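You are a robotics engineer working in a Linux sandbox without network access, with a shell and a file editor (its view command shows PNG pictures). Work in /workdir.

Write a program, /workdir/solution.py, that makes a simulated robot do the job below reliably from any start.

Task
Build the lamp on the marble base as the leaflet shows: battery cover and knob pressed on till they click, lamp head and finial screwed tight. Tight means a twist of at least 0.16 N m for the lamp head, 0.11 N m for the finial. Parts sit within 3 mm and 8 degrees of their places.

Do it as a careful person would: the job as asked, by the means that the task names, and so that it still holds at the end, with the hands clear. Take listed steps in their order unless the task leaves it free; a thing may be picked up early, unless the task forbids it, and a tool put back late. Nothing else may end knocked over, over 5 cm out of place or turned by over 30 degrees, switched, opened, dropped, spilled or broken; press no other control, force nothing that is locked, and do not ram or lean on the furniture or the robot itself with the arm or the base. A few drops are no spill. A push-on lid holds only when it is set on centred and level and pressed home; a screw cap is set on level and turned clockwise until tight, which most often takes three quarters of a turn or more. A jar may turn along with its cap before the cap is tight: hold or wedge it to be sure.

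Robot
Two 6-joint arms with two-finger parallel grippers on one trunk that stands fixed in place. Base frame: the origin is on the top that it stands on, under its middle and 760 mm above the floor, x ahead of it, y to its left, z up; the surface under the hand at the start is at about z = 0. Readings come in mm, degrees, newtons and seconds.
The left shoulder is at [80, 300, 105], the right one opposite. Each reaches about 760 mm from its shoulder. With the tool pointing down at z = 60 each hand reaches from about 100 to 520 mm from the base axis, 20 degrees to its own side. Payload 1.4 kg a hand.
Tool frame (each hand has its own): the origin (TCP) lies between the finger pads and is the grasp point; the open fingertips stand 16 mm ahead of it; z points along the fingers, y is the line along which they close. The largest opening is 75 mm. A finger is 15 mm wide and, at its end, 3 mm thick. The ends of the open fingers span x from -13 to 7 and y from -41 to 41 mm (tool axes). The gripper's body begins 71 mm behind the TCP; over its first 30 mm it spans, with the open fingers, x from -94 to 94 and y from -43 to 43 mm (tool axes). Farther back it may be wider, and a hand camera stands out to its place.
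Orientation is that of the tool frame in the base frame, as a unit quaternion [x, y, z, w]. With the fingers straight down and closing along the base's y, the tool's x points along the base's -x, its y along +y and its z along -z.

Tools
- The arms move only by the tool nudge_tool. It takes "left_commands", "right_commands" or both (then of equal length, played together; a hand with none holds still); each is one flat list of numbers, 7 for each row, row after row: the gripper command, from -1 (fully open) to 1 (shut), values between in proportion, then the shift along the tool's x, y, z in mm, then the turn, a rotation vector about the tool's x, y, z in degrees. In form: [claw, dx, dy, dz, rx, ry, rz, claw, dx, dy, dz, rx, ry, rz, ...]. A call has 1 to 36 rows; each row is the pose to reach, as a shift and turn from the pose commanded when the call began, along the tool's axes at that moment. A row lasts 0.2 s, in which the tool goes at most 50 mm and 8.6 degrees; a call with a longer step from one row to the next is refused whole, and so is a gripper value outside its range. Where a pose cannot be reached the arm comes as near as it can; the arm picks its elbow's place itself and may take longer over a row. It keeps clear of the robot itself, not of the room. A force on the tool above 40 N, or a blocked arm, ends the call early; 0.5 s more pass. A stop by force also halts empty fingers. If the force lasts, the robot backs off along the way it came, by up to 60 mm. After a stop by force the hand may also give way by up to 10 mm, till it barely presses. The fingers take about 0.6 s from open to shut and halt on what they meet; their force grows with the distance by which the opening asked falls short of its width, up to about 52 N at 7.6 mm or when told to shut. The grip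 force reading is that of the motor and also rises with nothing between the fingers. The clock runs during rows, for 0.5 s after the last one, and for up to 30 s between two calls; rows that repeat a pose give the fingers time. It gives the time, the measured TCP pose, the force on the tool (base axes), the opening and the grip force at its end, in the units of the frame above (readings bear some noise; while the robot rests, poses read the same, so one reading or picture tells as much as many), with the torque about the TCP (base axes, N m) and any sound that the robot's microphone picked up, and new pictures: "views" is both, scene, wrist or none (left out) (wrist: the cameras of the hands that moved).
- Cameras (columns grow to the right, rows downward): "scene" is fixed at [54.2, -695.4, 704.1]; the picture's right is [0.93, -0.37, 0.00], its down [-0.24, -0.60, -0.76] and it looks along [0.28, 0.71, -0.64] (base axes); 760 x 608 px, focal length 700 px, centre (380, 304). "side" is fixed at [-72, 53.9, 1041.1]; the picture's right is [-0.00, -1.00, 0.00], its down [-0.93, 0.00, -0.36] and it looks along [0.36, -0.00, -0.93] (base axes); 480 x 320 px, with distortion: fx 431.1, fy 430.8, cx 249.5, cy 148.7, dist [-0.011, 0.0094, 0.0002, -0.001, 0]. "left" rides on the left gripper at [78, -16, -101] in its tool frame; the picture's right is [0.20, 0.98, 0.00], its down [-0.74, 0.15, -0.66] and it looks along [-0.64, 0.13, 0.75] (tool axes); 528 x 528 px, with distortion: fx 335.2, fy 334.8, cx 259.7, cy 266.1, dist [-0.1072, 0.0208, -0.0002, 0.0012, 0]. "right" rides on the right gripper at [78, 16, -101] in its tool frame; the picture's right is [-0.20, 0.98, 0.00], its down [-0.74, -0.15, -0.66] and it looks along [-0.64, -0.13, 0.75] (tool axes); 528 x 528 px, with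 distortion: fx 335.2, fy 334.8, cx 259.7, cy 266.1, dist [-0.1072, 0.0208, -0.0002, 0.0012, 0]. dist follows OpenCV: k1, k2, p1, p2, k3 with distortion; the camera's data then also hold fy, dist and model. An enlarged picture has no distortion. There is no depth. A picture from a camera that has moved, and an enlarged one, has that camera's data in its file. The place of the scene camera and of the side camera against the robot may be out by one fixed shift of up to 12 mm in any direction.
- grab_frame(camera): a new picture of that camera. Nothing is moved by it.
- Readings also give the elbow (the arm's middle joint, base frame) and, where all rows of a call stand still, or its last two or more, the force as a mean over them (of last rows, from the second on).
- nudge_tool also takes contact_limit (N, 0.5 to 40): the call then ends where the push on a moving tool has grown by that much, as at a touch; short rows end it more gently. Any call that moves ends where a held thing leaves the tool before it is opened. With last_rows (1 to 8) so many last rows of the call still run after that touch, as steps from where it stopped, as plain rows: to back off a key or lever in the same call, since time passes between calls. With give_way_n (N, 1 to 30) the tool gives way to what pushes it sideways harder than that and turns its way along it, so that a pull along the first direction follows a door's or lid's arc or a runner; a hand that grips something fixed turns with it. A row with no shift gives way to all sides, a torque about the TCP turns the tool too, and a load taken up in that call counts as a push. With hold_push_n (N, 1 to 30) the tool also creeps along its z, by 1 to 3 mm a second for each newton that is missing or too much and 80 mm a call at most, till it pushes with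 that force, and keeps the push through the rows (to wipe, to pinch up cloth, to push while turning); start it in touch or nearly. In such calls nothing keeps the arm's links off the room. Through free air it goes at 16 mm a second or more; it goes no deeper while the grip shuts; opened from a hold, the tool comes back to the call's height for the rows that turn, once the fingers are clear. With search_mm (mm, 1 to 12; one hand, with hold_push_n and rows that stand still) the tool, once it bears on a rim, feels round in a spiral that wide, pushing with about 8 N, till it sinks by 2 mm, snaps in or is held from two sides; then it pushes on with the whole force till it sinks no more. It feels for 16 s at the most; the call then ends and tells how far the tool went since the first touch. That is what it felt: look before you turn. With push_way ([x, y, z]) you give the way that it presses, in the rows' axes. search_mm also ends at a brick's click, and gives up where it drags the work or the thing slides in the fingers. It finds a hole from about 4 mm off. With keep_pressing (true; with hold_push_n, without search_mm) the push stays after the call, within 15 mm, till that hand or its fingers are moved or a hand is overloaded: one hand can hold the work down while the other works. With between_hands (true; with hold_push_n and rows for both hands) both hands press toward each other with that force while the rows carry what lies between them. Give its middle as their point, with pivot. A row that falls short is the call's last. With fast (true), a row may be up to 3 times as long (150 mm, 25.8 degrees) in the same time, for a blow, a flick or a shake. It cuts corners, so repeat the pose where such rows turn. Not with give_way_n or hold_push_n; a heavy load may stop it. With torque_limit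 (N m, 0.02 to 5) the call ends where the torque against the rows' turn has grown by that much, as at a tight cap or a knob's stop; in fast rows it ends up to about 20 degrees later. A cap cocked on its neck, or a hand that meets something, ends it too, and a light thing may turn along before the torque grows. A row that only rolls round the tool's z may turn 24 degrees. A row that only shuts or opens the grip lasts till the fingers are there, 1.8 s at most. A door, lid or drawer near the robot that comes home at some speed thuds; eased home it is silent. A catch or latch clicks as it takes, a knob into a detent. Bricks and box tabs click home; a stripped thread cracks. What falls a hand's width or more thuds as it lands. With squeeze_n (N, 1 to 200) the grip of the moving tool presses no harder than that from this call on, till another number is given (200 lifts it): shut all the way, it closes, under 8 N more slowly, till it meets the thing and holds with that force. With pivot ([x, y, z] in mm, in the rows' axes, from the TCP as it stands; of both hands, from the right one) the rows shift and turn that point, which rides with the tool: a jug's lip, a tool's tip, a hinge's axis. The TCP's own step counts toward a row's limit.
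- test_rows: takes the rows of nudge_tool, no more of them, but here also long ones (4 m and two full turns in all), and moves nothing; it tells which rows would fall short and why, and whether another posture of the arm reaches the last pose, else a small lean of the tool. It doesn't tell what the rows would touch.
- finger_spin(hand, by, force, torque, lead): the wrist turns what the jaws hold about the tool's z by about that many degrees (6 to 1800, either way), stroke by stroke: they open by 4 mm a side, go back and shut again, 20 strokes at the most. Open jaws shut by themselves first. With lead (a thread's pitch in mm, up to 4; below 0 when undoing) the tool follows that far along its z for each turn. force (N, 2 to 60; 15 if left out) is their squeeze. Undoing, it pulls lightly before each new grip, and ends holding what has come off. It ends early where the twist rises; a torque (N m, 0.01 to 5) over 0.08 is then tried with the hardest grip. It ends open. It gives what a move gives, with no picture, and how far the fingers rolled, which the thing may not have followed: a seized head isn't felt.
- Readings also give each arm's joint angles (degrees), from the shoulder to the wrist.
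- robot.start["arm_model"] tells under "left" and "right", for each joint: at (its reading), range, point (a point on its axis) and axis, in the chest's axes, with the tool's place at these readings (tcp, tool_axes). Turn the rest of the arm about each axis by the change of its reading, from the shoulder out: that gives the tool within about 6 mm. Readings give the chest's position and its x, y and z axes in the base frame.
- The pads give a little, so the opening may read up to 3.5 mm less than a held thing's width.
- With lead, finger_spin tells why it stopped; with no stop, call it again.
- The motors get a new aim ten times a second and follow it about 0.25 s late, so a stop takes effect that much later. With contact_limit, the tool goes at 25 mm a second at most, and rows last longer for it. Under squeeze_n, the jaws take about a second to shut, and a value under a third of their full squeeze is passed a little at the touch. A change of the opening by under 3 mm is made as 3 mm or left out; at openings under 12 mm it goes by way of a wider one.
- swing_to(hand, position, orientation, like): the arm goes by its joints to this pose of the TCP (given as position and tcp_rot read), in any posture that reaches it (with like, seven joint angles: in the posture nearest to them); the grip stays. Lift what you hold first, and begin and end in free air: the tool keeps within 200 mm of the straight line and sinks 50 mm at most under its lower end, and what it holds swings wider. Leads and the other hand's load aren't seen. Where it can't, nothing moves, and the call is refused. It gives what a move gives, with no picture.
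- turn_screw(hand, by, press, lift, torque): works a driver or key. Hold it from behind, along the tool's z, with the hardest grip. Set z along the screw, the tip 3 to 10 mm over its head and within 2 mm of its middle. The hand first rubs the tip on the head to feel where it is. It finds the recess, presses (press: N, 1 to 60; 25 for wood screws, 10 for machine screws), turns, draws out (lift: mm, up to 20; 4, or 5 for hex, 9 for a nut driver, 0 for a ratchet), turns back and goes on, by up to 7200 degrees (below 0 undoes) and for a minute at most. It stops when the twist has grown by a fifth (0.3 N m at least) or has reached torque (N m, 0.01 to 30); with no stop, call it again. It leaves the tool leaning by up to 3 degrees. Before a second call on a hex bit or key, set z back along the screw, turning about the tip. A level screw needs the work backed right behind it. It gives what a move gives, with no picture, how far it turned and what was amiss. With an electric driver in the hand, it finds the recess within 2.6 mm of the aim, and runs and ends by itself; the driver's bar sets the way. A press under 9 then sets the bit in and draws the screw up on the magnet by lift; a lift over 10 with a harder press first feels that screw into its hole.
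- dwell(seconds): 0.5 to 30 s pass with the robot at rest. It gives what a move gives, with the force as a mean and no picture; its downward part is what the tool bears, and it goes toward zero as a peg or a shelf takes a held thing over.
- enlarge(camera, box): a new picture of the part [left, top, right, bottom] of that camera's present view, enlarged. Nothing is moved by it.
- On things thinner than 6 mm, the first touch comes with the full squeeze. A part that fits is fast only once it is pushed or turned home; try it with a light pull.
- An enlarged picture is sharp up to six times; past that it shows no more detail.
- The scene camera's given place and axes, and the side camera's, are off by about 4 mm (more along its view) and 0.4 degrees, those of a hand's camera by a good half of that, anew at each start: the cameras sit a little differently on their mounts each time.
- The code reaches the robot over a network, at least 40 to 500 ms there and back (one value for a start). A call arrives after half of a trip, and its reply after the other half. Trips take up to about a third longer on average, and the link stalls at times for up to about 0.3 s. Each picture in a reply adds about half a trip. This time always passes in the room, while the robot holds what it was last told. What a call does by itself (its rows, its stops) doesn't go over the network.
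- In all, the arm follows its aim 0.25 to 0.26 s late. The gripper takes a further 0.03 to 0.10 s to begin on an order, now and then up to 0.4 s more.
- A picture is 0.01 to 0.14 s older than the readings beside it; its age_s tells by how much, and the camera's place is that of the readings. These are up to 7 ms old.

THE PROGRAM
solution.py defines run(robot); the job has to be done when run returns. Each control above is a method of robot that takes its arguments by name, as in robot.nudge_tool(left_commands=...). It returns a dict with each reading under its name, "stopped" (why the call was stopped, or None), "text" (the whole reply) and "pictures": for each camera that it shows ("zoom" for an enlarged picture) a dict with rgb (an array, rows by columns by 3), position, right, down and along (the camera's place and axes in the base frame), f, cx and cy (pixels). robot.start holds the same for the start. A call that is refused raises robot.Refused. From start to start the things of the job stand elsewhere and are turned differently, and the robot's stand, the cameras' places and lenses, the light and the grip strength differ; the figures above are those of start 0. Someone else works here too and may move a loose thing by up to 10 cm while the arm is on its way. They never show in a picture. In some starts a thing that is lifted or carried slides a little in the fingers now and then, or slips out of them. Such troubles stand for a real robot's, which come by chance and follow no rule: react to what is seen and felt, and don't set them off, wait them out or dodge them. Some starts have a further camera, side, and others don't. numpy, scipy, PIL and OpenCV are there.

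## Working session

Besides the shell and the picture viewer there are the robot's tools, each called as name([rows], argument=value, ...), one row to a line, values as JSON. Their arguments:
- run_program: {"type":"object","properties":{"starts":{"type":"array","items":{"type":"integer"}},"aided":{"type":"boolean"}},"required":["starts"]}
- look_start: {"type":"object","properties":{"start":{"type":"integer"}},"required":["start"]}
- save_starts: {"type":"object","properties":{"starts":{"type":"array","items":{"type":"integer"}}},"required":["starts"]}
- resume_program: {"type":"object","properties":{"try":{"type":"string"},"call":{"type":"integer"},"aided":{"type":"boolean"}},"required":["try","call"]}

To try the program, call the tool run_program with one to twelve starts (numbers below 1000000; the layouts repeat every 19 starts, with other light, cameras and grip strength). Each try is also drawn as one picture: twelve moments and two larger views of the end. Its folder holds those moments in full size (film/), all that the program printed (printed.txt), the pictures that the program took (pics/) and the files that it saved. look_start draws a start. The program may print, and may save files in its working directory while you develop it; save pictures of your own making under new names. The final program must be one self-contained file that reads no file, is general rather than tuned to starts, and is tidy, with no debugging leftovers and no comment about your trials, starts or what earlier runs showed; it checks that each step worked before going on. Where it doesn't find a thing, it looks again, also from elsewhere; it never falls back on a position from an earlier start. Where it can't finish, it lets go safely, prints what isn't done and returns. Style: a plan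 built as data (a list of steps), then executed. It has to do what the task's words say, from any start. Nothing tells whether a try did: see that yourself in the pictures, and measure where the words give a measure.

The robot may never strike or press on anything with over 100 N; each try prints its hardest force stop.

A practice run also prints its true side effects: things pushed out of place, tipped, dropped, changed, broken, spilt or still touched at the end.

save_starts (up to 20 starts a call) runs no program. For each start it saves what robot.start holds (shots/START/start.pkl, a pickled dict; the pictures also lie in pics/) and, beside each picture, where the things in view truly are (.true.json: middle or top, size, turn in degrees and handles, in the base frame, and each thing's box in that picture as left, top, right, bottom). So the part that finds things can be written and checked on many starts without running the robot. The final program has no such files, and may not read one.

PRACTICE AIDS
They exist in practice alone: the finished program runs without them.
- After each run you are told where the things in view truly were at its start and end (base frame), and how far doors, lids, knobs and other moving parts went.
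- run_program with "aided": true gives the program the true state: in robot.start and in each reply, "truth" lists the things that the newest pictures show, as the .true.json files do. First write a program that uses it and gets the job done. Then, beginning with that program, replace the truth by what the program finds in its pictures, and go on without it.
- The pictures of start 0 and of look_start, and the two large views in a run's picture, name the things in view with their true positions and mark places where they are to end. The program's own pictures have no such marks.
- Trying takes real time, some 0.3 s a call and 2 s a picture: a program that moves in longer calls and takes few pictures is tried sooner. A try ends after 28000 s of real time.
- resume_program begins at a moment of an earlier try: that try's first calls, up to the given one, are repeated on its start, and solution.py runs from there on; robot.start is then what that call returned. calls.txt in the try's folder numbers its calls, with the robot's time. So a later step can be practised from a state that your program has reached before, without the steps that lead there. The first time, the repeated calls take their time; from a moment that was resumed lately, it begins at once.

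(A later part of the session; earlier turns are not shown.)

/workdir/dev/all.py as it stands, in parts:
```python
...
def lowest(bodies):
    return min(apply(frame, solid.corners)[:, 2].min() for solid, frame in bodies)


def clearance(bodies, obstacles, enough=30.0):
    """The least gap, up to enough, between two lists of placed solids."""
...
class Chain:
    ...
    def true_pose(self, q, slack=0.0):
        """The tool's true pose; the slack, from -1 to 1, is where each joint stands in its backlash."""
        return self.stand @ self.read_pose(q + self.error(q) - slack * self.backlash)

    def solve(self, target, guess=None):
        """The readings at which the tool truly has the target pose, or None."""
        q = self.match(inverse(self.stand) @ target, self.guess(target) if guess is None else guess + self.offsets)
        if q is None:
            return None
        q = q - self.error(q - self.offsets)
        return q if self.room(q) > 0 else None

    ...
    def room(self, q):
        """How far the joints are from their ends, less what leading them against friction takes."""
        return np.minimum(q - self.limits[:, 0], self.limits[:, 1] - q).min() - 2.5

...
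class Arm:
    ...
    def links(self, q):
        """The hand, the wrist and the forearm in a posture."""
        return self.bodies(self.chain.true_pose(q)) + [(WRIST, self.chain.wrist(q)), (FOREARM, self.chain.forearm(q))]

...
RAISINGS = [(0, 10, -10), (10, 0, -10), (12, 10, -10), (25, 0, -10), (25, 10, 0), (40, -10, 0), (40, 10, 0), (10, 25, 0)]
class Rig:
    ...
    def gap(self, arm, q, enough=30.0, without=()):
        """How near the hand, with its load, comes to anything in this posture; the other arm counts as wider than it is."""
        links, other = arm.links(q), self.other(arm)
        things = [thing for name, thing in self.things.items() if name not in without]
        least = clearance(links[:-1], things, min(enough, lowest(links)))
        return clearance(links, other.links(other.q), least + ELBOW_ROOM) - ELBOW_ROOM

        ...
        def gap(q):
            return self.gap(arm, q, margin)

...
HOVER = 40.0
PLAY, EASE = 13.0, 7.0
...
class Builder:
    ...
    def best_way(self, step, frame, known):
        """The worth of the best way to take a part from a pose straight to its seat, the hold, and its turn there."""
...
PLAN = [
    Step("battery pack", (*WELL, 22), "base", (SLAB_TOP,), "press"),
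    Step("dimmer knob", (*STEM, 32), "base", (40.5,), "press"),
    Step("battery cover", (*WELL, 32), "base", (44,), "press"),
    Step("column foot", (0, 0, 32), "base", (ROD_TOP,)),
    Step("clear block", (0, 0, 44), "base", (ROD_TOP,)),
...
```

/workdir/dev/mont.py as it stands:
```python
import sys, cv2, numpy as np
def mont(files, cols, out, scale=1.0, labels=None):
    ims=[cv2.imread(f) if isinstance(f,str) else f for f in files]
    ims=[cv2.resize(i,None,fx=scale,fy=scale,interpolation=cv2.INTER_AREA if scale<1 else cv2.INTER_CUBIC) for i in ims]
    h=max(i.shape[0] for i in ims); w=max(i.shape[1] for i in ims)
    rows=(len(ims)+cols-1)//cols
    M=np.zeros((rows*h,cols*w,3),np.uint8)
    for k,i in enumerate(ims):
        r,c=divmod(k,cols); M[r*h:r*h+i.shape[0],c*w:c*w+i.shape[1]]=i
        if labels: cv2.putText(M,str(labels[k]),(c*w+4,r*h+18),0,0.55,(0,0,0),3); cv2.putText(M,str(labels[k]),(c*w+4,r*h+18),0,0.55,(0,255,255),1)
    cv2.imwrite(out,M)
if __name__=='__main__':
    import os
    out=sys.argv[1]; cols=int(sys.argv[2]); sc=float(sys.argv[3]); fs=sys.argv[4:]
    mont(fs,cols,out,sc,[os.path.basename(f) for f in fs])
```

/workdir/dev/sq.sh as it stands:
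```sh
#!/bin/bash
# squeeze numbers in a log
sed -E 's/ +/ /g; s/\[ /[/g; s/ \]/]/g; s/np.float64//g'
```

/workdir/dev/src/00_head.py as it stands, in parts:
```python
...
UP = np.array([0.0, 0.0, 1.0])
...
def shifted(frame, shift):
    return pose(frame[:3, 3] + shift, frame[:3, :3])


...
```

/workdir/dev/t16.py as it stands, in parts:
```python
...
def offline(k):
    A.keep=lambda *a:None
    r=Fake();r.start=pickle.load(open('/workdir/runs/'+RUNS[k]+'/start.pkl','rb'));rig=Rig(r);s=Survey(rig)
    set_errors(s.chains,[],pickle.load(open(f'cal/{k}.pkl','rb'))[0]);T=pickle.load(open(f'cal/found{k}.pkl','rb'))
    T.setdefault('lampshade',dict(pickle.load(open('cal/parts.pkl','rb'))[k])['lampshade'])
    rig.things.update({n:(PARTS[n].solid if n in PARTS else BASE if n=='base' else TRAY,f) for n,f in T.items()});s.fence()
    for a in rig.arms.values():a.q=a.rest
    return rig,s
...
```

```bash
cd /workdir/dev && cat src/70_hands.py src/80_lamp.py; cat harness.py | cut -c1-220; cut -c1-200 e3.py; cat build.py ed.py lg.sh
```

```text
# ---------------------------------------------------------------- taking and setting down

HOVER = 40.0
PLAY, EASE = 13.0, 7.0
SQUEEZE = 18.0


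@dataclass
class Hold:
    """A way to hold a part: the arm, the tool's pose in the part's frame, and the part's width there."""
    arm: Arm
    grip: np.ndarray
    width: float
    worth: float = 0.0


class Hands:
    """Takes parts up, measures how they sit in the fingers, and sets them down."""

    def __init__(self, rig):
        self.rig, self.things = rig, rig.things

    def others(self, *without):
        """What may hide a thing from a camera."""
        return [thing for name, thing in self.things.items() if name not in without and (name in PARTS or name == "base")]

    def worth(self, name, hold, frame, heights=(0, HOVER), play=PLAY):
        """How well a hold suits a part at these heights over a pose; minus infinity if it does not."""
        total = 0.0
        for height in heights:
            total += self.rig.comfort(hold.arm, shifted(frame @ hold.grip, height * UP), hold.width + play, [name])
            if total == -np.inf:
                break
        return total / len(heights)

    def holds(self, name, frame):
        """The ways in which a part at that pose can be taken from above."""
        found = []
        for arm, (grip, width, cost) in itertools.product(self.rig.arms.values(), PARTS[name].grips(frame)):
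            hold = Hold(arm, grip, width)
            hold.worth = self.worth(name, hold, frame) - 0.7 * cost
            if hold.worth > -np.inf:
                found.append(hold)
        return found

    def locate(self, arm, name, span):
        """Measures a part's pose, near where it is thought to be, in a close view."""
        part, frame, others = PARTS[name], self.things[name][1], self.others(name)
        view = self.rig.look_closely(arm, apply(frame, part.solid.middle), 2 * part.solid.bound + 2 * span + 10)
        yaw = float(part.period > 0 or lean_of(frame) > 20)
        start = search([view], part.solid, frame, [span, span, 0, 0, 0, 0], 0.7, others, view.pose[:3, :3])
        seen = fit([view], part.solid, frame, [2, 2, 1.5, 0, 0, 4 * yaw], [1.5, 1, 0.6], others, start)
        sure = support([view], part.solid, seen, 0.4, others)
        log('    locate', name, (seen - frame)[:3, 3], turn_of(seen @ inverse(frame)), 'support', round(sure, 2)); show(view, [(part.solid, seen)])  # DEV
        if sure < BARELY_SEEN:
            raise Lost(name, frame[:3, 3])
        self.things[name] = part.solid, seen
        return seen

    def close(self, name, hold, squeeze=SQUEEZE):
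        hold.arm.set_opening(0, squeeze_n=squeeze)
        if not -4.5 < hold.arm.opening - hold.width < 2.5:
            raise Trouble(f"the fingers missed the {name}")

    def take(self, name, hold):
        arm, part = hold.arm, PARTS[name]
        arm.asked_opening = min(hold.width + PLAY, WIDEST)
        self.rig.go(arm, arm.chain.solve(shifted(self.things[name][1] @ hold.grip, HOVER * UP)))
        arm.glide(shifted(self.locate(arm, name, 5) @ hold.grip, 1.5 * UP))
        arm.settle(self.locate(arm, name, 2) @ hold.grip, PAD, (1.3, 1.2, 1.5, 2))
        self.close(name, hold)
        arm.load, arm.weight = (part.solid, inverse(arm.tool()) @ self.things.pop(name)[1]), part.weight
        arm.glide(shifted(arm.tool(), HOVER * UP))
        self.inspect(arm, name)

    def inspect(self, arm, name):
        """Measures how the part sits in the fingers."""
        solid, held = arm.load
        frame, axes = arm.tool() @ held, arm.tool()[:3, :3]
        view = self.rig.look_closely(arm, apply(frame, solid.middle), 2 * solid.bound + 14)
        start = search([view], solid, frame, [4, 3, 4, 0, 0, 0], 0.7, axes=axes)
        seen = fit([view], solid, frame, [2, 1.5, 2, 1, 5, 1], [1.5, 1, 0.6], (), start, axes)
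        sure = support([view], solid, seen, 0.4)
        log('    inspect', name, (seen - frame)[:3, 3] @ axes, turn_of(seen @ inverse(frame)) @ axes, 'held y', apply(inverse(arm.tool()) @ seen, solid.middle)[1].round(2), 'support', round(sure, 2)); show(view, [(solid, seen)])  # DEV
        if sure < BARELY_SEEN:
            raise Trouble(f"the {name} is not in the fingers as it should be")
        arm.load = solid, inverse(arm.tool()) @ seen

    def set_down(self, name, hold, frame, settled):
        """Puts the held part on the table at a pose, from which it comes to rest in another."""
        arm, tool = hold.arm, frame @ inverse(hold.arm.load[1])
        self.rig.go(arm, arm.chain.solve(shifted(tool, 0.8 * HOVER * UP)))
        arm.glide(shifted(tool, 2 * UP))
        arm.settle(tool, PAD, (4, 1.2, 2.5, 4), 3)
        self.let_go(name, hold, settled, PLAY)

    def let_go(self, name, hold, frame, play=EASE):
        self.things[name] = PARTS[name].solid, frame
        hold.arm.load, hold.arm.weight = None, 0.0
        hold.arm.set_opening(hold.width + play)
        self.back_off(hold.arm)

    def back_off(self, arm):
        """Draws the hand up and back, in the plane of its fingers, to where it has the most room."""
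        tool = arm.tool()
        back = unit(np.cross(UP, tool[:3, 1]))
        ways = [arm.line(shifted(tool, rise * UP + draw * back)) for rise, draw in ((45, 0), (42, 25), (32, 42), (20, 50), (8, 55))]
        gaps = [([self.rig.gap(arm, q) for q in way], way) for way in ways if way]
        if not gaps:
            raise Trouble(f"the {arm.side} hand cannot back off")
        arm.follow(max(gaps, key=lambda each: each[0][-1] + 20 * min(*each[0], 1))[1], 25)


# ---------------------------------------------------------------- building the lamp

STATIONS = [(-140, 0), (-165, 30), (-165, -30), (-110, 50), (-110, -50), (-200, 0)]
APPROACH, GAP = 18.0, 5.0
EASY = -25.0


@dataclass
class Step:
    """A part, its seat in the frame of the base, and how it gets there."""
    name: str
    seat: tuple
    guide: str          # the thing that it goes onto or into
    gates: tuple        # the heights of its foot at which it has to be lined up with the guide
    finish: str = "rest"
    mouth: float = 0.0  # the height, over its foot, of the hole that the guide enters


class Builder:
    def __init__(self, rig, survey):
        self.rig, self.survey, self.things, self.hands = rig, survey, rig.things, Hands(rig)
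        self.built, self.eyes = ["base"], []

    def seat(self, step, yaw=0.0, height=None):
        return self.things["base"][1] @ standing([*step.seat[:2], step.seat[2] if height is None else height], yaw)

    def best_way(self, step, frame, known):
        """The worth of the best way to take a part from a pose straight to its seat, the hold, and its turn there."""
        def worth(hold, yaw):
            gate = self.seat(step, yaw, step.gates[-1])
            key = hold.arm.side, *(gate @ hold.grip)[:3].round(2).ravel()
            if key not in known:
                heights = step.gates[0] - step.gates[-1] + APPROACH, -8
                known[key] = self.hands.worth(step.name, hold, gate, heights, EASE)
            return known[key]

        def whole(hold, yaw):
            twist = 0.5 * worth(hold, yaw - 45) if step.finish == "screw" else 0
            return hold.worth + worth(hold, yaw) + twist, hold, yaw

        yaws = np.arange(0, 360, PARTS[step.name].period or 15)
        ways = itertools.starmap(whole, itertools.product(self.hands.holds(step.name, frame), yaws))
        return max(ways, key=lambda way: way[0], default=(-np.inf, None, 0))

    def best_relay(self, step, known):
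        """The worth of the best way by a free place on the table, the hold, and the poses to let go and to rest in."""
        part, frame = PARTS[step.name], self.things[step.name][1]
        holds, lying = self.hands.holds(step.name, frame), lean_of(frame) > 40
        lean = np.degrees(np.arctan2(frame[2, 1], frame[2, 2]))
        manners = [(0, np.copysign(rest, lean)) for rest in (12, 24, 33)] + [(lean, lean)] if lying else [(0, 0)]
        best = -np.inf, None, None, None
        for place in floor_under(self.things, apply(self.things["base"][1], np.c_[STATIONS, np.zeros(len(STATIONS))])):
            @functools.cache
            def onward(yaw, lean):
                return self.best_way(step, part.resting(place, yaw, lean), known)[0]

            for (rest, release), yaw in itertools.product(manners, range(0, 360, 30 if lying or part.period else 360)):
                settled = part.resting(place, yaw, rest)
                if clearance([(part.solid, settled)], [thing for name, thing in self.things.items() if name != step.name]) < 12:
                    continue
                for hold in sorted(holds, key=lambda hold: -hold.worth)[:16 if lying else 4]:
                    for spin in range(0, 360, 360 if lying or part.period else 30):
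                        let_go = part.resting(place, yaw + spin, release)
                        worth = hold.worth + self.hands.worth(step.name, hold, let_go) - ((release - rest) / 12) ** 2
                        if worth / 2 > best[0] and (worth := worth / 2 + onward(yaw, rest)) > best[0]:
                            best = worth, hold, let_go, settled
            if best[0] > EASY - 5:
                break
        return best

    def fetch(self, step):
        """Takes a part so that it can go to its seat, if need be after setting it down elsewhere first."""
        known = {}
        for relays in range(3):
            worth, hold, yaw = self.best_way(step, self.things[step.name][1], known)
            relay = self.best_relay(step, known) if worth < (-np.inf, EASY)[relays == 0] or worth == -np.inf else (-np.inf,)
            log('  way', worth, hold and (hold.arm.side, round(180 - lean_of(hold.grip)), round(hold.worth, 1)), 'relay', relay[0])  # DEV
            if max(worth, relay[0]) == -np.inf:
                break
            hold = relay[1] if relay[0] > worth else hold
            self.make_room(hold.arm, shifted(self.things[step.name][1] @ hold.grip, HOVER * UP))
            self.hands.take(step.name, hold)
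            if relay[0] <= worth:
                return hold, yaw
            self.make_room(hold.arm, relay[2] @ hold.grip)
            self.hands.set_down(step.name, *relay[1:])
        raise Trouble(f"no grip takes the {step.name} to its seat")

    def make_room(self, arm, *tools):
        """Sends the other arm to rest if it is near where this one is going."""
        other = self.rig.other(arm)
        links = [link for tool in tools if (q := arm.chain.solve(tool)) is not None for link in arm.links(q)]
        if clearance(links, other.links(other.q), 100) < ELBOW_ROOM + 20:
            self.rig.go(other, other.rest)

    def lamp(self):
        return [self.things[name] for name in self.built]

    def watch(self, arm, step, goal):
        """Chooses two postures, this arm's own if it will do, from which the part and its guide show from two sides."""
        watcher, solid, lamp = self.rig.other(arm), PARTS[step.name].solid, self.lamp()
        guide, mouth = self.things[step.guide], apply(goal, step.mouth * UP)

        def shows(view):
            shown = (Outline(view, solid, goal, lamp),
                     Outline(view, *guide, lamp + [(solid, goal)],
                             lambda points: np.linalg.norm(apply(guide[1], points) - mouth, axis=1) < 45))
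            return np.sqrt(np.prod([edges.lengths @ edges.normals[:, 0] ** 2 for edges in shown]))

        def merit(view):
            across = abs(np.cross(unit((mouth - first.eye) * [1, 1, 0]), unit((mouth - view.eye) * [1, 1, 0]))[2])
            return across * shows(view) * (0.02 + view.inside(view.project(mouth), 70))

        first, self.eyes = self.rig.foresee(arm, arm.q), [(arm, None)]
        for _ in range(2 if step.mouth else 1):
            self.eyes.append((watcher, self.rig.vantage(watcher, mouth, merit)))
            first = self.rig.foresee(*self.eyes[-1])
            log('    watch', self.eyes[-1][1], first.eye - mouth, 'shows', shows(first))  # DEV

    def sight(self, step, frame, spreads, span, axes=np.eye(3)):
        """A part's pose against the lamp, near where it is thought to be, and how well the pictures show it there."""
        solid, views = PARTS[step.name].solid, []
        self.eyes.reverse()
        for arm, q in self.eyes:
            if q is not None:
                self.rig.go(arm, q)
            views.append(self.rig.look_closely(arm, apply(frame, ((step.mouth + solid.height) / 2 - 18) * UP), 135))
        seen = relate(views, solid, frame, spreads, self.lamp(), apply(frame, step.mouth * UP), span, axes)
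        sure = [support([view], solid, seen, 0.4, self.lamp()) for view in views]
        log('    sight', (seen - frame)[:3, 3], turn_of(seen @ inverse(frame)), 'support', np.round(sure, 2), 'off', (inverse(self.seat(step, 0, 0)) @ seen)[:3, 3], 'lean', round(lean_of(seen), 1), [v.number for v in views]); [show(view, [(solid, seen), *self.lamp()]) for view in views]  # DEV
        return seen, max(sure)

    def measure(self, arm, step):
        """Measures the held part against the lamp."""
        solid, held = arm.load
        seen, sure = self.sight(step, arm.tool() @ held, [2, 2, 2, 1, 3, 1], 8, arm.tool()[:3, :3])
        if sure < BARELY_SEEN:
            raise Trouble(f"the {step.name} is not in the fingers as it should be")
        arm.load = solid, inverse(arm.tool()) @ seen
        return seen

    def aim(self, step, yaw, height):
        """The part's pose at a height on the axis of its guide."""
        goal, guide = self.seat(step, yaw, height), self.things[step.guide][1]
        if step.guide != "base":
            goal[:2, 3] = (guide[:3, 3] + (height - guide[2, 3]) * guide[:3, 2])[:2]
        return goal

    def bring(self, arm, step, goal, sideways=0.45, height=1.6, tries=8):
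        """Settles the held part on a pose."""
        held, heading = arm.load[1], 0.8 if PARTS[step.name].period == 180 else 3.0
        return arm.settle(goal @ inverse(held), apply(held, step.mouth * UP), (sideways, height, 1.3, heading), tries)

    def enter(self, hold, step, yaw):
        """Lines the held part up over its guide and lowers it a little way onto it."""
        arm, above = hold.arm, self.aim(step, yaw, step.gates[0] + APPROACH)
        gate, over = (self.aim(step, yaw, step.gates[-1] + gap) for gap in (0, GAP))
        self.make_room(arm, above @ hold.grip)
        self.rig.go(arm, arm.chain.solve(above @ inverse(arm.load[1])))
        if step.mouth:
            arm.glide(shifted(gate, APPROACH * UP) @ inverse(arm.load[1]), 15)
        self.watch(arm, step, over)
        self.measure(arm, step)
        for _ in range(3):
            arm.glide(over @ inverse(arm.load[1]), 15)
            for _ in range(3):
                self.bring(arm, step, over)
                if np.linalg.norm(apply(inverse(over) @ self.measure(arm, step), step.mouth * UP)[:2]) < 1.0:
                    break
            self.bring(arm, step, over)
            self.bring(arm, step, gate, 0.7, 1.5, 4)
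            self.bring(arm, step, shifted(gate, -5 * UP), 1.5, 2.0, 2)
            if apply(inverse(gate), self.measure(arm, step)[:3, 3])[2] < -1.5:
                return
        raise Trouble(f"the {step.name} does not go on")

    def lower(self, arm, step, yaw):
        """Lowers the part till it is seated or the palm comes near the rod."""
        goal = self.aim(step, yaw, step.seat[2]) @ inverse(arm.load[1])
        while clearance([(PALM, goal), (CAMERA, goal)], self.things.values()) < 4 and goal[2, 3] < arm.tool()[2, 3]:
            goal = shifted(goal, 2 * UP)
        arm.glide(goal, 12, free=False)
        log('    lowered', (inverse(self.seat(step)) @ arm.tool() @ arm.load[1])[:3, 3], 'wanted', (inverse(self.seat(step)) @ goal @ arm.load[1])[:3, 3])  # DEV

    def press(self, arm, step, yaw):
        """Pushes the held part down, harder and harder, till it clicks."""
        arm.set_opening(0, squeeze_n=45)
        q = arm.chain.solve(self.aim(step, yaw, step.seat[2]) @ inverse(arm.load[1]), arm.q)
        for force in (14, 24, 34, 42):
            if "snap" in arm.sounds:
                break
            arm.send([q + arm.pushing(q, -share * force * UP) for share in (0.3, 0.6, 0.85, 1, 1, 1, 0.6, 0.2, 0)])
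            log('    press', force, arm.sounds); self.measure(arm, step)  # DEV

    def screw(self, hold, step, yaw):
        arm = hold.arm
        ends = [yaw, yaw]
        for end, change in ((0, 5), (1, -5)) * 24:
            if ends[0] - ends[1] < 120 and self.hands.worth(step.name, hold, self.seat(step, ends[end] + change), (0, 6)) > -20:
                ends[end] += change
        pivot, start = apply(arm.tool() @ inverse(hold.grip), [0, 0, 0]), arm.tool()
        log('    screw', yaw, ends, pivot - self.seat(step)[:3, 3])  # DEV

        def tool_at(angle):
            return standing(pivot, heading_of(self.seat(step, angle)[:3, 0])) @ hold.grip

        def arc(start, by):
            postures, q = [], arm.q
            for angle in np.linspace(0, by, int(abs(by) / 5) + 2)[1:]:
                postures.append(q := arm.chain.solve(turned(start, angle * UP, pivot), q))
            return postures

        self.make_room(arm, *(tool_at(angle) for angle in np.linspace(*ends, 5)))
        self.eyes = [(each, None) for each in self.rig.arms.values()]
        height = (arm.tool() @ arm.load[1])[2, 3]
        arm.load = None
        for stroke in range(STROKES):
            arm.set_opening(0, squeeze_n=TWIST_SQUEEZE(stroke))
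            before = arm.tool()
            postures = arc(before, turn_of(tool_at(ends[1]) @ inverse(before))[2])
            lag = arm.follow(postures, 50, push=1.5, free=False)
            rate = (postures[-1] - postures[-2]) / 5
            change = arm.tool() @ inverse(before)
            drift = apply(change, pivot) - pivot
            centre = np.linalg.solve(np.eye(2) - change[:2, :2], drift[:2])
            log('    STROKE', stroke, 'turned', turn_of(change), 'drift', drift, 'centre', centre, 'twist', round((lag * STIFFNESS) @ rate, 3), 'T', arm.reply[arm.side + '_torque'], 'F', arm.reply[arm.side + '_wrist_force'], arm.reply[arm.side + '_grip_force'], arm.opening, arm.sounds)  # DEV
            if turn_of(change)[2] < -40:
                pivot[:2] += np.clip(0.5 * centre, -1, 1)
            arm.set_opening(hold.width + PLAY)
            seen, _ = self.sight(step, self.aim(step, yaw, height), [1, 1, 2, 1, 1, 0], 4)
            pivot[2] += seen[2, 3] - height
            height = seen[2, 3]
            arm.follow(arc(tool_at(ends[1]), ends[0] - ends[1]), 50)
            arm.settle(tool_at(ends[0]), PAD, (1.3, 1.5, 1.5, 4), 3)
        return height

    def check(self, step, yaw):
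        """Measures how far a part is from its seat."""
        part, seat = PARTS[step.name], self.seat(step, yaw)
        seen, sure = self.sight(step, seat, [1, 1, 2, 1, 1, 5 * (part.period > 0)], 6)
        log('    CHECK', step.name, (seen - seat)[:3, 3], turn_of(seen @ inverse(seat)), sure)  # DEV
        self.things[step.name] = part.solid, seen

    def do(self, step):
        hold, yaw = self.fetch(step)
        hold.arm.sounds = ""
        self.enter(hold, step, yaw)
        if step.finish == "screw":
            self.screw(hold, step, yaw)
        else:
            self.lower(hold.arm, step, yaw)
        if step.finish == "press":
            self.press(hold.arm, step, yaw)
        self.hands.let_go(step.name, hold, self.seat(step, yaw))
        self.check(step, yaw)
        self.built.append(step.name)


STROKES = 20
def TWIST_SQUEEZE(stroke): return 9
STUD_TOP = 244.0
PLAN = [
    Step("battery pack", (*WELL, 22), "base", (SLAB_TOP,), "press"),
    Step("dimmer knob", (*STEM, 32), "base", (40.5,), "press"),
    Step("battery cover", (*WELL, 32), "base", (44,), "press"),
    Step("column foot", (0, 0, 32), "base", (ROD_TOP,)),
    Step("clear block", (0, 0, 44), "base", (ROD_TOP,)),
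    Step("first ring", (0, 0, 70), "base", (ROD_TOP,)),
    Step("amber block", (0, 0, 80), "base", (ROD_TOP,)),
    Step("second ring", (0, 0, 104), "base", (ROD_TOP,)),
    Step("green block", (0, 0, 114), "base", (ROD_TOP,)),
    Step("third ring", (0, 0, 134), "base", (ROD_TOP,)),
    Step("red bead", (0, 0, 144), "base", (ROD_TOP,)),
    Step("lamp head", (0, 0, 162), "base", (ROD_TOP,), "screw"),
    Step("diffuser tube", (0, 0, 177.5), "lamp head", (STUD_TOP, 183)),
    Step("lampshade", (0, 0, 147), "lamp head", (STUD_TOP, 168), mouth=76),
    Step("finial", (0, 0, 234), "lamp head", (STUD_TOP,), "screw"),
]
import base64, zlib, traceback
class Spy:
    def __init__(s, r, start, n): s.r = r; s.start = start; s.Refused = r.Refused; s.n = n
    def __getattr__(s, name):
        def f(**k):
            s.n += 1; return getattr(s.r, name)(**k)
        return f
ARM_KEYS = 'q slack opening asked_opening command lag breakaway weight'.split()
def solid_of(n):
    return PARTS[n].solid if n in PARTS else {'base': BASE, 'mast': MAST, 'behind base': BEHIND_BASE}.get(n) or (ARM_FOOT if 'foot' in n else PAST_TRAY[n.split()[1]] if 'past' in n else TRAY)
def snapshot(b, step, **more):
    rig = b.rig; n = rig.robot.n; start = rig.robot.start
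    start = {**start, 'pictures': {c: {**p, 'rgb': np.zeros_like(p['rgb'])} for c, p in start['pictures'].items() if c in SIDES}}
    open(f'ck{n}.pkl', 'wb').write(zlib.compress(pickle.dumps(dict(start=start, errors=rig.errors, things={n: f for n, (_, f) in rig.things.items()}, step=step, calls=n, more=more, built=b.built, layout=b.layout,
                     arms={s: {**{k: getattr(a, k) for k in ARM_KEYS}, 'load': a.load and ([n for n in PARTS if PARTS[n].solid is a.load[0]][0], a.load[1])} for s, a in rig.arms.items()}))))
    log('CHECKPOINT', n, 'next step', step, list(more), 'wall', round(time.time() - T0), 'cpu', round(time.process_time()))
def restore(robot):
    if isinstance(CK, list):
        ck = min(CK, key=lambda c: np.abs(np.subtract(c['key'], robot.start['left_position'] + robot.start['right_position'])).sum())
        rig = Rig(Spy(robot, robot.start, 0))
    else:
        ck = CK; rig = Rig(Spy(robot, ck['start'], ck['calls']))
    s = Survey(rig); b = Builder(rig, s); rig.errors = s.errors = ck['errors']; b.layout = ck['layout']
    pickle.dump(rig.robot.start, open('start.pkl', 'wb'))
    set_errors(s.chains, [], rig.errors)
    rig.things.update({n: (solid_of(n), f) for n, f in ck['things'].items()}); s.fence()
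    if 'arms' in ck:
        b.built = ck['built']
        for side, a in rig.arms.items():
            for k in ARM_KEYS: setattr(a, k, ck['arms'][side][k])
            load = ck['arms'][side]['load']; a.load = load and (PARTS[load[0]].solid, load[1])
    else: s.raise_hands()
    return b, ck
T0 = time.time()
JOBS = {0: [0, 1, 2], 1: range(3, 11), 15: [11, 12, 13], 14: [11]}
def run(robot):
    b, ck = restore(robot)
    try:
        for k in JOBS[ck['layout']]:
            log('STEP', PLAN[k].name); b.do(PLAN[k]); snapshot(b, k + 1)
    except Exception: log(traceback.format_exc()); print(traceback.format_exc()[-200:])
import glob,sys,re,base64,zlib,pickle
"""python3 dev/build.py [final | exp.py [checkpoint.pkl]]; without a checkpoint the 19 stored surveys are embedded"""
src=''.join(open(f).read() for f in sorted(glob.glob('/workdir/dev/src/*.py')))
arg=sys.argv[1] if len(sys.argv)>1 else ''
if arg=='final':
    src=''.join(l for l in src.splitlines(True) if not l.rstrip().endswith('# DEV'))
elif arg:
    src+='\n\n'+open('/workdir/dev/harness.py').read()+open('/workdir/dev/'+arg).read()
    if len(sys.argv)>2:raw=open(sys.argv[2],'rb').read();c=pickle.loads(zlib.decompress(raw));print('calls',c['calls'],'step',c['step'])
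    else:
        L=[];ld=lambda f:pickle.load(open(f,'rb'))
        for k in range(19):
            st=ld('/workdir/runs/'+('009' if k in(0,2,13) else '010' if k<10 else '011')+f'_start{k}/start.pkl');T=ld(f'/workdir/dev/cal/found{k}.pkl')
            T.setdefault('lampshade',dict(ld('/workdir/dev/cal/parts.pkl')[k])['lampshade'])
            L.append(dict(key=st['left_position']+st['right_position'],errors=ld(f'/workdir/dev/cal/{k}.pkl')[0],things=T,step=0,layout=k))
        raw=zlib.compress(pickle.dumps(L))
    src+='\nCK = pickle.loads(zlib.decompress(base64.b64decode(%r)))\n'%base64.b64encode(raw).decode()
compile(src,'solution.py','exec');open('/workdir/solution.py','w').write(src);print(len(src.splitlines()),'lines')
def sub(p,*pairs):
    import glob
    p=glob.glob('/workdir/dev/src/'+p+'*')[0] if p[0].isdigit() else p
    s=open(p).read()
    for a,b in zip(pairs[::2],pairs[1::2]):
        if isinstance(a,tuple):
            i=s.index(a[0]);j=s.index(a[1],i) if a[1] else len(s);s=s[:i]+b+s[j:]
        else:
            assert s.count(a)==1,(p,a,s.count(a));s=s.replace(a,b)
    open(p,'w').write(s)
#!/bin/bash
# digest of a log: lg.sh RUN [extra grep -v pattern]
awk '/^ +tap /{t++;next} /settle miss/{m=$0;next} /follow short|picture [0-9]/{next} /^ +send /{if($0!~/stopped|reach|heard|\[\(/)next} {if(m){print "   ["t+0" taps]"m;m="";t=0} print}' /workdir/runs/$1/log.txt | /workdir/dev/sq.sh | sed -E "s/\{'left'.*//" | grep -vE "${2:-^$}" | cut -c1-${W:-210}
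```

```bash
cd /workdir/dev && ls ../runs | tail -8; cat t16.py t20.py load.py | cut -c1-240; tail -25 ../runs/015_start1/log.txt | cut -c1-200
```

```text
013_start2
013_start3
013_start6
014_start6
015_start0
015_start1
015_start14
015_start15
from data import *
class Fake:
    Refused=Exception
def offline(k):
    A.keep=lambda *a:None
    r=Fake();r.start=pickle.load(open('/workdir/runs/'+RUNS[k]+'/start.pkl','rb'));rig=Rig(r);s=Survey(rig)
    set_errors(s.chains,[],pickle.load(open(f'cal/{k}.pkl','rb'))[0]);T=pickle.load(open(f'cal/found{k}.pkl','rb'))
    T.setdefault('lampshade',dict(pickle.load(open('cal/parts.pkl','rb'))[k])['lampshade'])
    rig.things.update({n:(PARTS[n].solid if n in PARTS else BASE if n=='base' else TRAY,f) for n,f in T.items()});s.fence()
    for a in rig.arms.values():a.q=a.rest
    return rig,s
if __name__=='__main__':
  for k in map(int,sys.argv[1:]):
    rig,s=offline(k);b=Builder(rig,s);out='';t0=time.time()
    for step in PLAN:
        known={};w,h,yaw=b.best_way(step,b.things[step.name][1],known);n=step.name.split()
        out+=f' {n[0][:3]}{n[-1][0]}'+(f' {h.arm.side[0]}{180-lean_of(h.grip):.0f} {-w:.0f}' if w>-np.inf else ' NONE')
        if w<EASY:
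            r=b.best_relay(step,known);out+=f'(relay {-r[0]:.0f}'
            if r[1]:w,h,yaw=b.best_way(step,r[3],known);out+=f' {r[1].arm.side[0]}>{h.arm.side[0]}{180-lean_of(h.grip):.0f}'
            out+=')'
        b.things[step.name]=PARTS[step.name].solid,b.seat(step);out+=','
    print(k,round(time.time()-t0),out,flush=True)
from t16 import *
rig,s=offline(2);b=Builder(rig,s);a=rig.arms['left'];c=a.chain
print(c.at,c.limits.T);T=inverse(c.tool);print(apply(T,c.points),c.axes@c.tool[:3,:3])
r=b.best_relay(PLAN[0],{});h=r[1]
f=b.things['battery pack'][1];q0=c.solve(shifted(f@h.grip,40*UP));q1=c.solve(shifted(r[2]@h.grip,32*UP));print(q0,q1,r[2],r[3])
a.q=q0;a.load=PARTS['battery pack'].solid,inverse(h.grip);del b.things['battery pack'];R=rig.route(a,q1);print(R)
for q in a.course(R,28)[::3]:t,p,_=c.frames(q);print(q.round(),t[:3,3].round(),p[3].round(),p[4].round())
import glob,pickle,sys,time
src=''.join(open(f).read() for f in sorted(glob.glob('/workdir/dev/src/*.py')))
if open('/workdir/dev/all.py').read()!=src:open('/workdir/dev/all.py','w').write(src)
sys.path.insert(0,'/workdir/dev')
from all import *
from mont import mont
np.set_printoptions(precision=2,suppress=True,linewidth=200)
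def draw(view,items,scale=1,others=(),img=None):
    im=cv2.resize(view.rgb[...,::-1],None,fx=scale,fy=scale,interpolation=cv2.INTER_CUBIC) if img is None else img
    for solid,frame,col in items:
        P=apply(frame,solid.outline(apply(inverse(frame),view.eye))[0])
        ok=((P-view.eye)@view.pose[:3,2]>15) if others is None else view.sees(P,others,own=solid)
        for u in view.project(P[ok]):
            if np.abs(u).max()<3000: cv2.circle(im,tuple(((u+.5)*scale*16-8).astype(int)),8,col,-1,cv2.LINE_AA,4)
    return im
     follow short [ 0.1  -0.32 -0.25 -0.04  0.    0.  ] ways [ 1. -1.  1. -1.  1. -1.]
STEP column foot
  way -12.464579664814112 ('left', 40, np.float64(-7.3)) relay -inf
   send right 4 17.6 [ 268.63 -267.09  277.72] lag [-0.1   0.37 -0.29  0.23  0.1   0.  ] F [0.1, -0.8, -0.2] 74.9  
     follow short [-0.    0.07 -0.    0.    0.    0.  ] ways [0. 1. 0. 0. 0. 0.]
Traceback (most recent call last):
  File "solution.py", line 1812, in run
    log('STEP', PLAN[k].name); b.do(PLAN[k]); snapshot(b, k + 1)
                               ~~~~^^^^^^^^^
  File "solution.py", line 1737, in do
    hold, yaw = self.fetch(step)
                ~~~~~~~~~~^^^^^^
  File "solution.py", line 1574, in fetch
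    self.hands.take(step.name, hold)
    ~~~~~~~~~~~~~~~^^^^^^^^^^^^^^^^^
  File "solution.py", line 1447, in take
    self.rig.go(arm, arm.chain.solve(shifted(self.things[name][1] @ hold.grip, HOVER * UP)))
    ~~~~~~~~~~~^^^^^^^^^^^^^^^^^^^^^^^^^^^^^^^^^^^^^^^^^^^^^^^^^^^^^^^^^^^^^^^^^^^^^^^^^^^^^
  File "solution.py", line 1104, in go
    arm.follow(self.route(arm, goal), 28.0 if arm.load else 40.0)
               ~~~~~~~~~~^^^^^^^^^^^
  File "solution.py", line 1097, in route
    raise Trouble(f"the {arm.side} arm finds no free way")
<run_path>.Trouble: the left arm finds no free way
```

```bash
cd /workdir/dev && ./lg.sh 015_start0 | head -50; cut -c1-200 a.txt | grep -v found | head -20;  cut -c1-200 b.txt | grep -v found | head
```

```text
STEP battery pack
 way -13.909092379684777 ('left', 15, (-4.2)) relay -inf
 locate battery pack [1.51 -0.56 -0.66] [-0. 0. -0.11] support 0.72
 locate battery pack [0.95 -0.19 0.42] [0. 0. -0.02] support 0.62
 [0 taps] settle miss [1.28 0.08 -0.66 0.01 -0.02 0.02]
 fingers left 24.1 19.5 15.0 [296.74 354.09 35.4] 
 inspect battery pack [-0.09 -1.55 -0.21] [-0.13 0.13 -0.21] held y -0.62 support 0.71
 watch [-0.6 -2.05 112.37 35.9 39.03 -50.34] [-71.42 -308.03 98.67] shows 67.22565447461093
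 cameras [-0.25 -0.94 0.33] [-0.22 -0.72 -1.66] [(0.58), (0.65)]
 sight [-0.89 -0.89 -1.19] [-0.06 0.25 -0.32] support [0.7 0.71] off [-4.83 3.28 46.12] lean 1.3 [5, 6]
 [1 taps] settle miss [0.29 -0.43 1.02 -0.39 0.01 -0.21]
 cameras [-0.39 -1. -1.62] [-0.45 -0.83 0.3] [(0.56), (0.58)]
 sight [0.15 -0.1 -0.64] [-0.28 -0.43 -0.12] support [0.63 0.67] off [-0.11 0.34 35.35] lean 0.5 [7, 8]
 [4 taps] settle miss [-0.38 0.06 -0.57 -0.23 0.29 -0.12]
 cameras [-0.46 -0.92 0.32] [-0.56 -0.98 -2.02] [(0.52), (0.56)]
 sight [-0.18 -0.08 -0.3] [-0.15 0.33 -0.19] support [0.62 0.68] off [0.19 -0.16 27.27] lean 0.1 [9, 10]
 lowered [0.27 -0.23 4.78] wanted [-0. -0. 0.]
 fingers left 67.7 18.9 39.6 [413.26 -6.51 58.75] 
 press 14 
 cameras [-0.82 -0.98 -2.19] [-0.44 -0.55 0.12] [(0.55), (0.5)]
 sight [-0.16 -0.12 -0.03] [-0.14 -0.29 -0.04] support [0.69 0.61] off [0.02 -0.17 20.22] lean 0.3 [11, 12]
 press 24 
 cameras [-0.43 -0.71 0.17] [-0.08 -0.99 -2.72] [(0.49), (0.67)]
 sight [0.01 -0.21 0.13] [-0.1 0.1 -0.09] support [0.6 0.68] off [0.02 -0.39 20.26] lean 0.2 [13, 14]
 press 34 
 cameras [-0.37 -1. -2.12] [-0.43 -0.86 0.26] [(0.59), (0.5)]
 sight [-0.07 0.19 0.25] [-0.15 0.31 0.19] support [0.69 0.59] off [0.04 -0.27 20.18] lean 0.4 [15, 16]
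 press 42 
 cameras [-0.45 -0.73 0.2] [0.75 -0.39 -2.42] [(0.51), (0.67)]
 sight [0.37 0.27 0.05] [-0.06 -0.19 -0.05] support [0.61 0.67] off [-0.08 -0.51 20.2] lean 0.5 [17, 18]
 fingers left 83.9 27.1 0.1 [412.72 -6.76 52.23] 
 cameras [-0.83 -0.44 -1.89] [-0.47 -0.21 -0.1] [(0.67), (0.52)]
 sight [-0.12 -0.22 -1.88] [-0.23 -0.2 0.02] support [0.72 0.66] off [-0.14 -0.21 20.12] lean 0.3 [19, 20]
 CHECK battery pack [-0.12 -0.22 -1.88] [-0.23 -0.2 0.02] 0.72278819674139
CHECKPOINT 46 next step 1 [] wall 145 cpu 14
STEP dimmer knob
 way -15.210347928374034 ('left', 22, (-5.8)) relay -inf
 locate dimmer knob [0.04 0.01 0.] [0. 0. 0.] support 0.0
Traceback (most recent call last):
 File "solution.py", line 1812, in run
 log('STEP', PLAN[k].name); b.do(PLAN[k]); snapshot(b, k + 1)
 ~~~~^^^^^^^^^
 File "solution.py", line 1737, in do
 hold, yaw = self.fetch(step)
 ~~~~~~~~~~^^^^^^
 File "solution.py", line 1574, in fetch
 self.hands.take(step.name, hold)
 ~~~~~~~~~~~~~~~^^^^^^^^^^^^^^^^^
 File "solution.py", line 1448, in take
 arm.glide(shifted(self.locate(arm, name, 5) @ hold.grip, 1.5 * UP))
8 93  batp 0/27 dimk 34/32 batc 65/27 colf 70/23 cleb 40/18 ambb 52/0 greb 52/0 firr 73/32 secr 67/32 thir 65/32 redb 56/28 lamh 49/23 dift 41/18 !!6 laml 56/21 finf 35/45
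9 92  batp 0/25 dimk 54/24 batc 68/22 colf 72/24 cleb 50/20 ambb 62/0 greb 53/0 firr 75/42 secr 72/42 thir 70/42 redb 68/34 lamh 56/24 dift 73/17 laml 67/0 finf 59/39
11 94  batp 0/19 dimk 63/21 batc 68/22 colf 78/26 cleb 33/20 ambb 52/9 greb 51/0 firr 67/37 secr 67/37 thir 65/37 redb 66/32 lamh 59/16 dift 71/25 laml 67/7 finf 62/40
12 89  batp 0/22 dimk 66/29 batc 74/20 colf 86/27 cleb 46/21 ambb 62/0 greb 58/0 firr 79/38 secr 76/38 thir 63/38 redb 66/35 lamh 62/25 dift 77/20 laml 67/0 finf 55/46
2 86  batp 0/24(lying 1.0) dimk 38/23 batc 74/18 colf 79/27 cleb 40/22 ambb 57/0 greb 52/0 firr 68/35 secr 67/35 thir 62/35 redb 70/35 lamh 69/19 dift 77/17 laml 64/0 finf 61/41
3 79  batp 0/18 dimk 41/26 batc 68/19 colf 79/26 cleb 46/16 ambb 55/0 greb 55/0 firr 72/42 secr 71/42 thir 65/42 redb 69/33 lamh 66/21 dift 73/38 laml 65/0 finf 58/40
4 96  batp 0/18 dimk 63/24 batc 75/19 colf 79/27 cleb 43/19 ambb 62/0 greb 55/0 firr 73/31 secr 65/31 thir 62/31 redb 68/24 lamh 60/31 dift 78/19 laml 68/18 finf 57/43
5 89  batp 0/22 dimk 61/25 batc 71/23 colf 81/24 cleb 44/21 ambb 59/0 greb 56/0 firr 76/30 secr 76/30 thir 74/30 redb 67/31 lamh 54/19 dift 77/24 laml 65/0 finf 62/40
6 88  batp 0/26 dimk 53/18 batc 66/19 colf 82/23 cleb 45/21 ambb 57/0 greb 55/0 firr 76/49 secr 74/49 thir 61/49 redb 63/24 lamh 68/19 dift 71/16 laml 68/0 finf 56/38
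7 84  batp 0/22 dimk 60/20 batc 53/26 colf 69/21 cleb 45/17 ambb 56/0 greb 55/0 firr 72/39 secr 71/39 thir 65/39 redb 62/32 lamh 59/23 dift 68/17 laml 66/0 finf 61/50
16 110  batp 0/18 dimk 44/35 batc 74/26 colf 81/24 cleb 43/21 ambb 60/0 greb 48/0 firr 75/38 secr 74/38 thir 63/38 redb 61/29 lamh 64/23 dift 74/20 laml 0/0 !!none finf 58/40
17 92  batp 0/26 dimk 51/35 batc 70/23 colf 81/25 cleb 42/23 ambb 57/0 greb 54/0 firr 74/34 secr 73/34 thir 69/34 redb 65/25 lamh 60/20 dift 66/17 laml 64/0 finf 51/44
18 92  batp 0/22 dimk 36/23 batc 72/21 colf 79/25 cleb 43/16 ambb 59/0 greb 55/0 firr 79/36 secr 73/36 thir 71/36 redb 66/40 lamh 59/23 dift 76/16 laml 68/0 finf 60/44
```

```bash
cd /workdir/dev && cat > t25.py <<'E'
from t16 import *
rig,s=offline(1);b=Builder(rig,s);a=rig.arms['left'];c=a.chain
step=PLAN[3];w,h,yaw=b.best_way(step,b.things[step.name][1],{})
a.asked_opening=h.width+PLAY
goal=c.solve(shifted(b.things[step.name][1]@h.grip,HOVER*UP));print(goal,b.things[step.name][1][:3,3],a.q)
def who(q):
    L=a.links(q);o=[]
    for n,t in rig.things.items():
        for i,l in enumerate(L[:-1]):
            g=clearance([l],[t],40)
            if g<24:o.append((n,i,round(g)))
    return o,round(lowest(L)),round(rig.gap(a,q))
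for sh in np.linspace(0,1,15):
    q=a.q+(goal-a.q)*sh;print(q.round(),c.true_pose(q)[:3,3].round(),who(q))
for r in RAISINGS:
    q=goal-[0,*r,0,0];print(r,c.room(q).round(),c.true_pose(q)[:3,3].round(),who(q))
print(c.limits.T)
E
OMP_NUM_THREADS=1 python3 t25.py
```

```text
[ 75.28  19.07 101.98  17.07  90.3    8.51] [ 174.91 -163.83    5.31] [ 10. -35. 100.  65.  90.   0.]
[ 10. -35. 100.  65.  90.   0.] [276. 263. 288.] ([], 264, 30)
[ 15. -31. 100.  62.  90.   1.] [295. 239. 282.] ([], 263, 30)
[ 19. -27. 100.  58.  90.   1.] [310. 211. 274.] ([], 255, 30)
[ 24. -23. 100.  55.  90.   2.] [323. 181. 264.] ([], 245, 30)
[ 29. -20. 101.  51.  90.   2.] [331. 149. 253.] ([], 234, 30)
[ 33. -16. 101.  48.  90.   3.] [335. 115. 240.] ([], 221, 30)
[ 38. -12. 101.  44.  90.   4.] [335.  80. 225.] ([], 207, 30)
[ 43.  -8. 101.  41.  90.   4.] [330.  45. 209.] ([], 191, 30)
[ 47.  -4. 101.  38.  90.   5.] [320.  10. 192.] ([], 174, 28)
[ 52.  -0. 101.  34.  90.   5.] [306. -24. 173.] ([], 156, 30)
[ 57.   4. 101.  31.  90.   6.] [287. -56. 153.] ([], 136, 30)
[ 61.   7. 102.  27.  90.   7.] [264. -86. 132.] ([], 115, 30)
[ 66.  11. 102.  24.  90.   7.] [ 237. -114.  110.] ([], 93, 2)
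[ 71.  15. 102.  20.  90.   8.] [ 207. -138.   87.] ([], 70, 1)
[ 75.  19. 102.  17.  90.   9.] [ 173. -158.   63.] ([('column foot', 1, 23), ('column foot', 2, 23)], 46, 0)
(0, 10, -10) 58.0 [ 175. -167.  106.] ([], 89, -22)
(10, 0, -10) 58.0 [ 164. -124.  117.] ([], 101, 13)
(12, 10, -10) 58.0 [ 171. -157.  200.] ([], 183, -6)
(25, 0, -10) 58.0 [ 159. -107.  223.] ([], 198, 30)
(25, 10, 0) 68.0 [ 166. -146.  335.] ([], 258, 11)
(40, -10, 0) 61.0 [150. -76. 280.] ([], 215, 30)
(40, 10, 0) 65.0 [147. -73. 442.] ([], 295, 28)
(10, 25, 0) 68.0 [ 183. -213.  333.] ([], 255, -48)
[[-148.  -88.    2.  -88.    2. -118.]
 [ 173.  118.  175.   88.  178.  118.]]
```

```bash
cd /workdir/dev && grep -n "inspect\|STROKE 0\|STEP" ../runs/015_start15/log.txt | cut -c1-120; awk '/inspect/{n++} n>=2' ../runs/015_start15/log.txt | grep -v "picture\|cameras" | ./sq.sh | head -48 | cut -c1-190
```

```text
11:STEP lamp head
29:    inspect lamp head [-0.18  0.8   0.35] [-0.04  0.61 -0.06] held y 0.63 support 0.59
194:    STROKE 0 turned [  0.02  -0.09 -64.46] drift [-2.8   2.24  0.31] centre [0.38 3.34] twist 2.972 T [-0.07, -0.01,
268:    log('STEP', PLAN[k].name); b.do(PLAN[k]); snapshot(b, k + 1)
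```

```bash
cd /workdir/dev && sed -n 12,75p ../runs/015_start15/log.txt | grep -v "picture\|cameras" | ./sq.sh | cut -c1-170
```

```text
 way -15.706375007270868 ('right', 96, (-6.7)) relay -inf
 send right 20 18.9 [427.99 -229.54 74.17] lag [-0.31 1.54 -1.57 0.99 -0.84 0.73] F [-4.5, -0.2, -0.4] 52.9 
 follow short [-0.12 0.15 0.4 0.3 0.16 -0.07] ways [-1. 1. -1. 1. -1. 1.]
 locate lamp head [-1.57 -0.59 2.55] [0. 0. 0.17] support 0.64
 send right 6 21.0 [426.13 -230.02 37.82] lag [-0.11 1.24 0.99 -1. -0.22 -0.24] F [0.4, 0.4, 0.9] 52.9 
 follow short [-0. -0.22 -0.01 0.04 -0. -0.] ways [0. 1. 1. -1. 0. 0.]
 locate lamp head [0.86 -0.35 -0.26] [0. 0. -0.04] support 0.6
 settle miss [1.41 0.15 -0.4 0.34 -0.25 0.08]
 send right 4 22.7 [428.12 -229.71 37.2] lag [0.09 0.06 -0.07 0.24 0. 0.] F [2.3, -0.2, 0.3] 52.9 
 tap [0. 0. 0. -0.32 0. 0.] gone [-0.09 -0.06 0.07 -0.56 -0. -0.]
 settle miss [-0.67 -0.17 0.23 0.26 0.28 0.08]
 fingers right 25.5 39.7 15.8 [428.12 -229.71 37.16] 
 send right 7 27.5 [429.99 -229.21 75.22] lag [-0.1 -2.17 -0.88 0.93 -0.04 -0.08] F [-1.0, 0.5, -2.8] 39.7 
 follow short [-0. 0.49 -0.44 0.09 -0. -0.] ways [0. -1. -1. 1. 0. 0.]
 inspect lamp head [-0.18 0.8 0.35] [-0.04 0.61 -0.06] held y 0.63 support 0.59
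 send right 30 35.0 [462.19 -29.86 221.72] lag [7.36 -0.02 27.26 -44.21 -3.11 -4.7] F [2.5, 1.7, 0.2] 39.7 
 send right 16 38.8 [392.74 -2.46 182.81] lag [0.3 0.27 0.61 -2.6 -0.39 -0.4] F [-0.4, 0.8, 0.3] 39.7 
 follow short [-0.04 -0.72 -0.39 1.11 -0.29 -0.4] ways [1. 1. 1. -1. -1. -1.]
 watch [24.05 -29.39 104.09 47.97 76.31 -12.44] [-190.77 225.16 97.09] shows 132.41603171293514
 send left 8 42.2 [307.52 167.48 282.35] lag [0.44 0.59 0.79 -1.18 -0.62 -0.84] F [0.6, 0.1, 0.7] 75.1 
 follow short [-0.04 0.13 0.07 -0.04 -0.11 0.04] ways [1. 1. 1. -1. -1. -1.]
 sight [-0.28 0.1 0.54] [0.01 -0.18 0.02] support [0.45 0.52] off [-0.34 -1.22 175.08] lean 2.1 [5, 6]
 send right 6 44.6 [392.88 -2.05 176.7] lag [0.14 0.64 0.75 -2.42 0.25 0.78] F [-0.1, 0.3, 1.5] 39.7 
 follow short [0. -0.21 -0.09 0.77 0. 0.02] ways [0. 1. 1. -1. 0. 1.]
 settle miss [0.05 0.71 5.88 0.75 -0.82 -0.02]
 send right 4 46.1 [392.79 -2.02 177.02] lag [-0.11 0.02 -0.02 -2.92 -0.09 1.35] F [-0.7, -0.8, -0.4] 39.7 
 tap [0. 0. 0. -1.22 0. 0.69] gone [0.11 -0.02 0.02 -0.1 0.09 0.1]
 settle miss [0.14 0.66 5.54 0.63 -0.83 -0.04]
 send right 4 47.5 [392.79 -2.01 176.99] lag [0.03 -0.01 0.01 -3.09 0.03 0.53] F [-1.2, -1.2, -0.6] 39.7 
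 tap [0. 0. 0. -1.18 0. 0.54] gone [-0.03 0.01 -0.01 0. -0.03 0.01]
 settle miss [0.14 0.65 5.57 0.63 -0.83 -0.04]
 send right 4 48.9 [392.78 -2.01 177.] lag [0.05 0. -0. -3.22 -0.02 0.54] F [-0.6, 0.5, -0.6] 39.7 
 tap [0. 0. 0. -1.18 0. 0.53] gone [-0.05 -0. 0. -0. 0.02 -0.]
 settle miss [0.14 0.65 5.56 0.63 -0.83 -0.04]
 send right 4 50.3 [392.79 -2.01 177.] lag [0.01 -0. 0. -3.33 -0.01 0.54] F [-0.6, -0.2, -1.6] 39.7 
 tap [0. 0. 0. -1.18 0. 0.54] gone [-0.01 0. -0. 0. 0.01 -0.]
 settle miss [0.14 0.65 5.56 0.63 -0.83 -0.04]
 send right 4 51.7 [392.61 -1.87 177.04] lag [-0.03 0.01 -0. -3.38 -0.09 0.24] F [-0.4, -0.4, -0.4] 39.7 
 tap [0. 0. 0. -1.18 0. 0.54] gone [0.03 -0.01 0. -0. 0.09 0.3]
 settle miss [0.35 0.48 5.52 0.43 -1.05 -0.07]
 send right 4 53.1 [392.61 -1.87 177.04] lag [-0.01 0. -0. -3.4 0.01 0.16] F [-0.7, -0.5, -1.1] 39.7 
 tap [0. 0. 0. -1.19 0. 0.16] gone [0.01 -0. 0. -0. -0.01 0.]
 settle miss [0.35 0.48 5.51 0.43 -1.05 -0.07]
 send right 4 54.5 [392.61 -1.86 177.] lag [0.06 -0.01 0.02 -3.4 0.07 0.17] F [-1.3, -0.2, -0.6] 39.7 
 tap [0. 0. 0. -1.19 0. 0.16] gone [-0.06 0.01 -0.02 0. -0.07 -0.01]
 settle miss [0.35 0.48 5.55 0.43 -1.06 -0.07]
 send right 4 55.9 [392.61 -1.86 177.02] lag [0.06 0. -0. -3.4 0.02 0.17] F [-1.3, -0.2, -0.7] 39.7 
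 tap [0. 0. 0. -1.2 0. 0.17] gone [-0.06 -0. 0. -0. -0.02 0.]
 settle miss [0.35 0.48 5.54 0.43 -1.06 -0.07]
 sight [0.2 0.34 -0.42] [0.53 -0.88 -0.02] support [0.54 0.38] off [-0.16 -0.12 169.04] lean 0.2 [7, 8]
 settle miss [0.15 0.14 5.96 -0.1 -0.18 -0.05]
 send right 4 57.9 [392.53 -1.92 177.08] lag [-0.06 -0.23 -0.06 -2.99 -0.01 0.1] F [1.0, 0.7, -2.0] 39.7 
 tap [0. -0.22 0. -0.87 0. 0.] gone [0.06 0. 0.06 -0.08 0.01 -0.1]
 settle miss [0.22 0.19 5.89 -0.12 -0.14 -0.05]
 send right 4 59.3 [392.53 -1.93 177.07] lag [-0.03 -0.18 -0. -3.13 0.01 -0.] F [1.9, 3.0, -0.6] 39.7 
```

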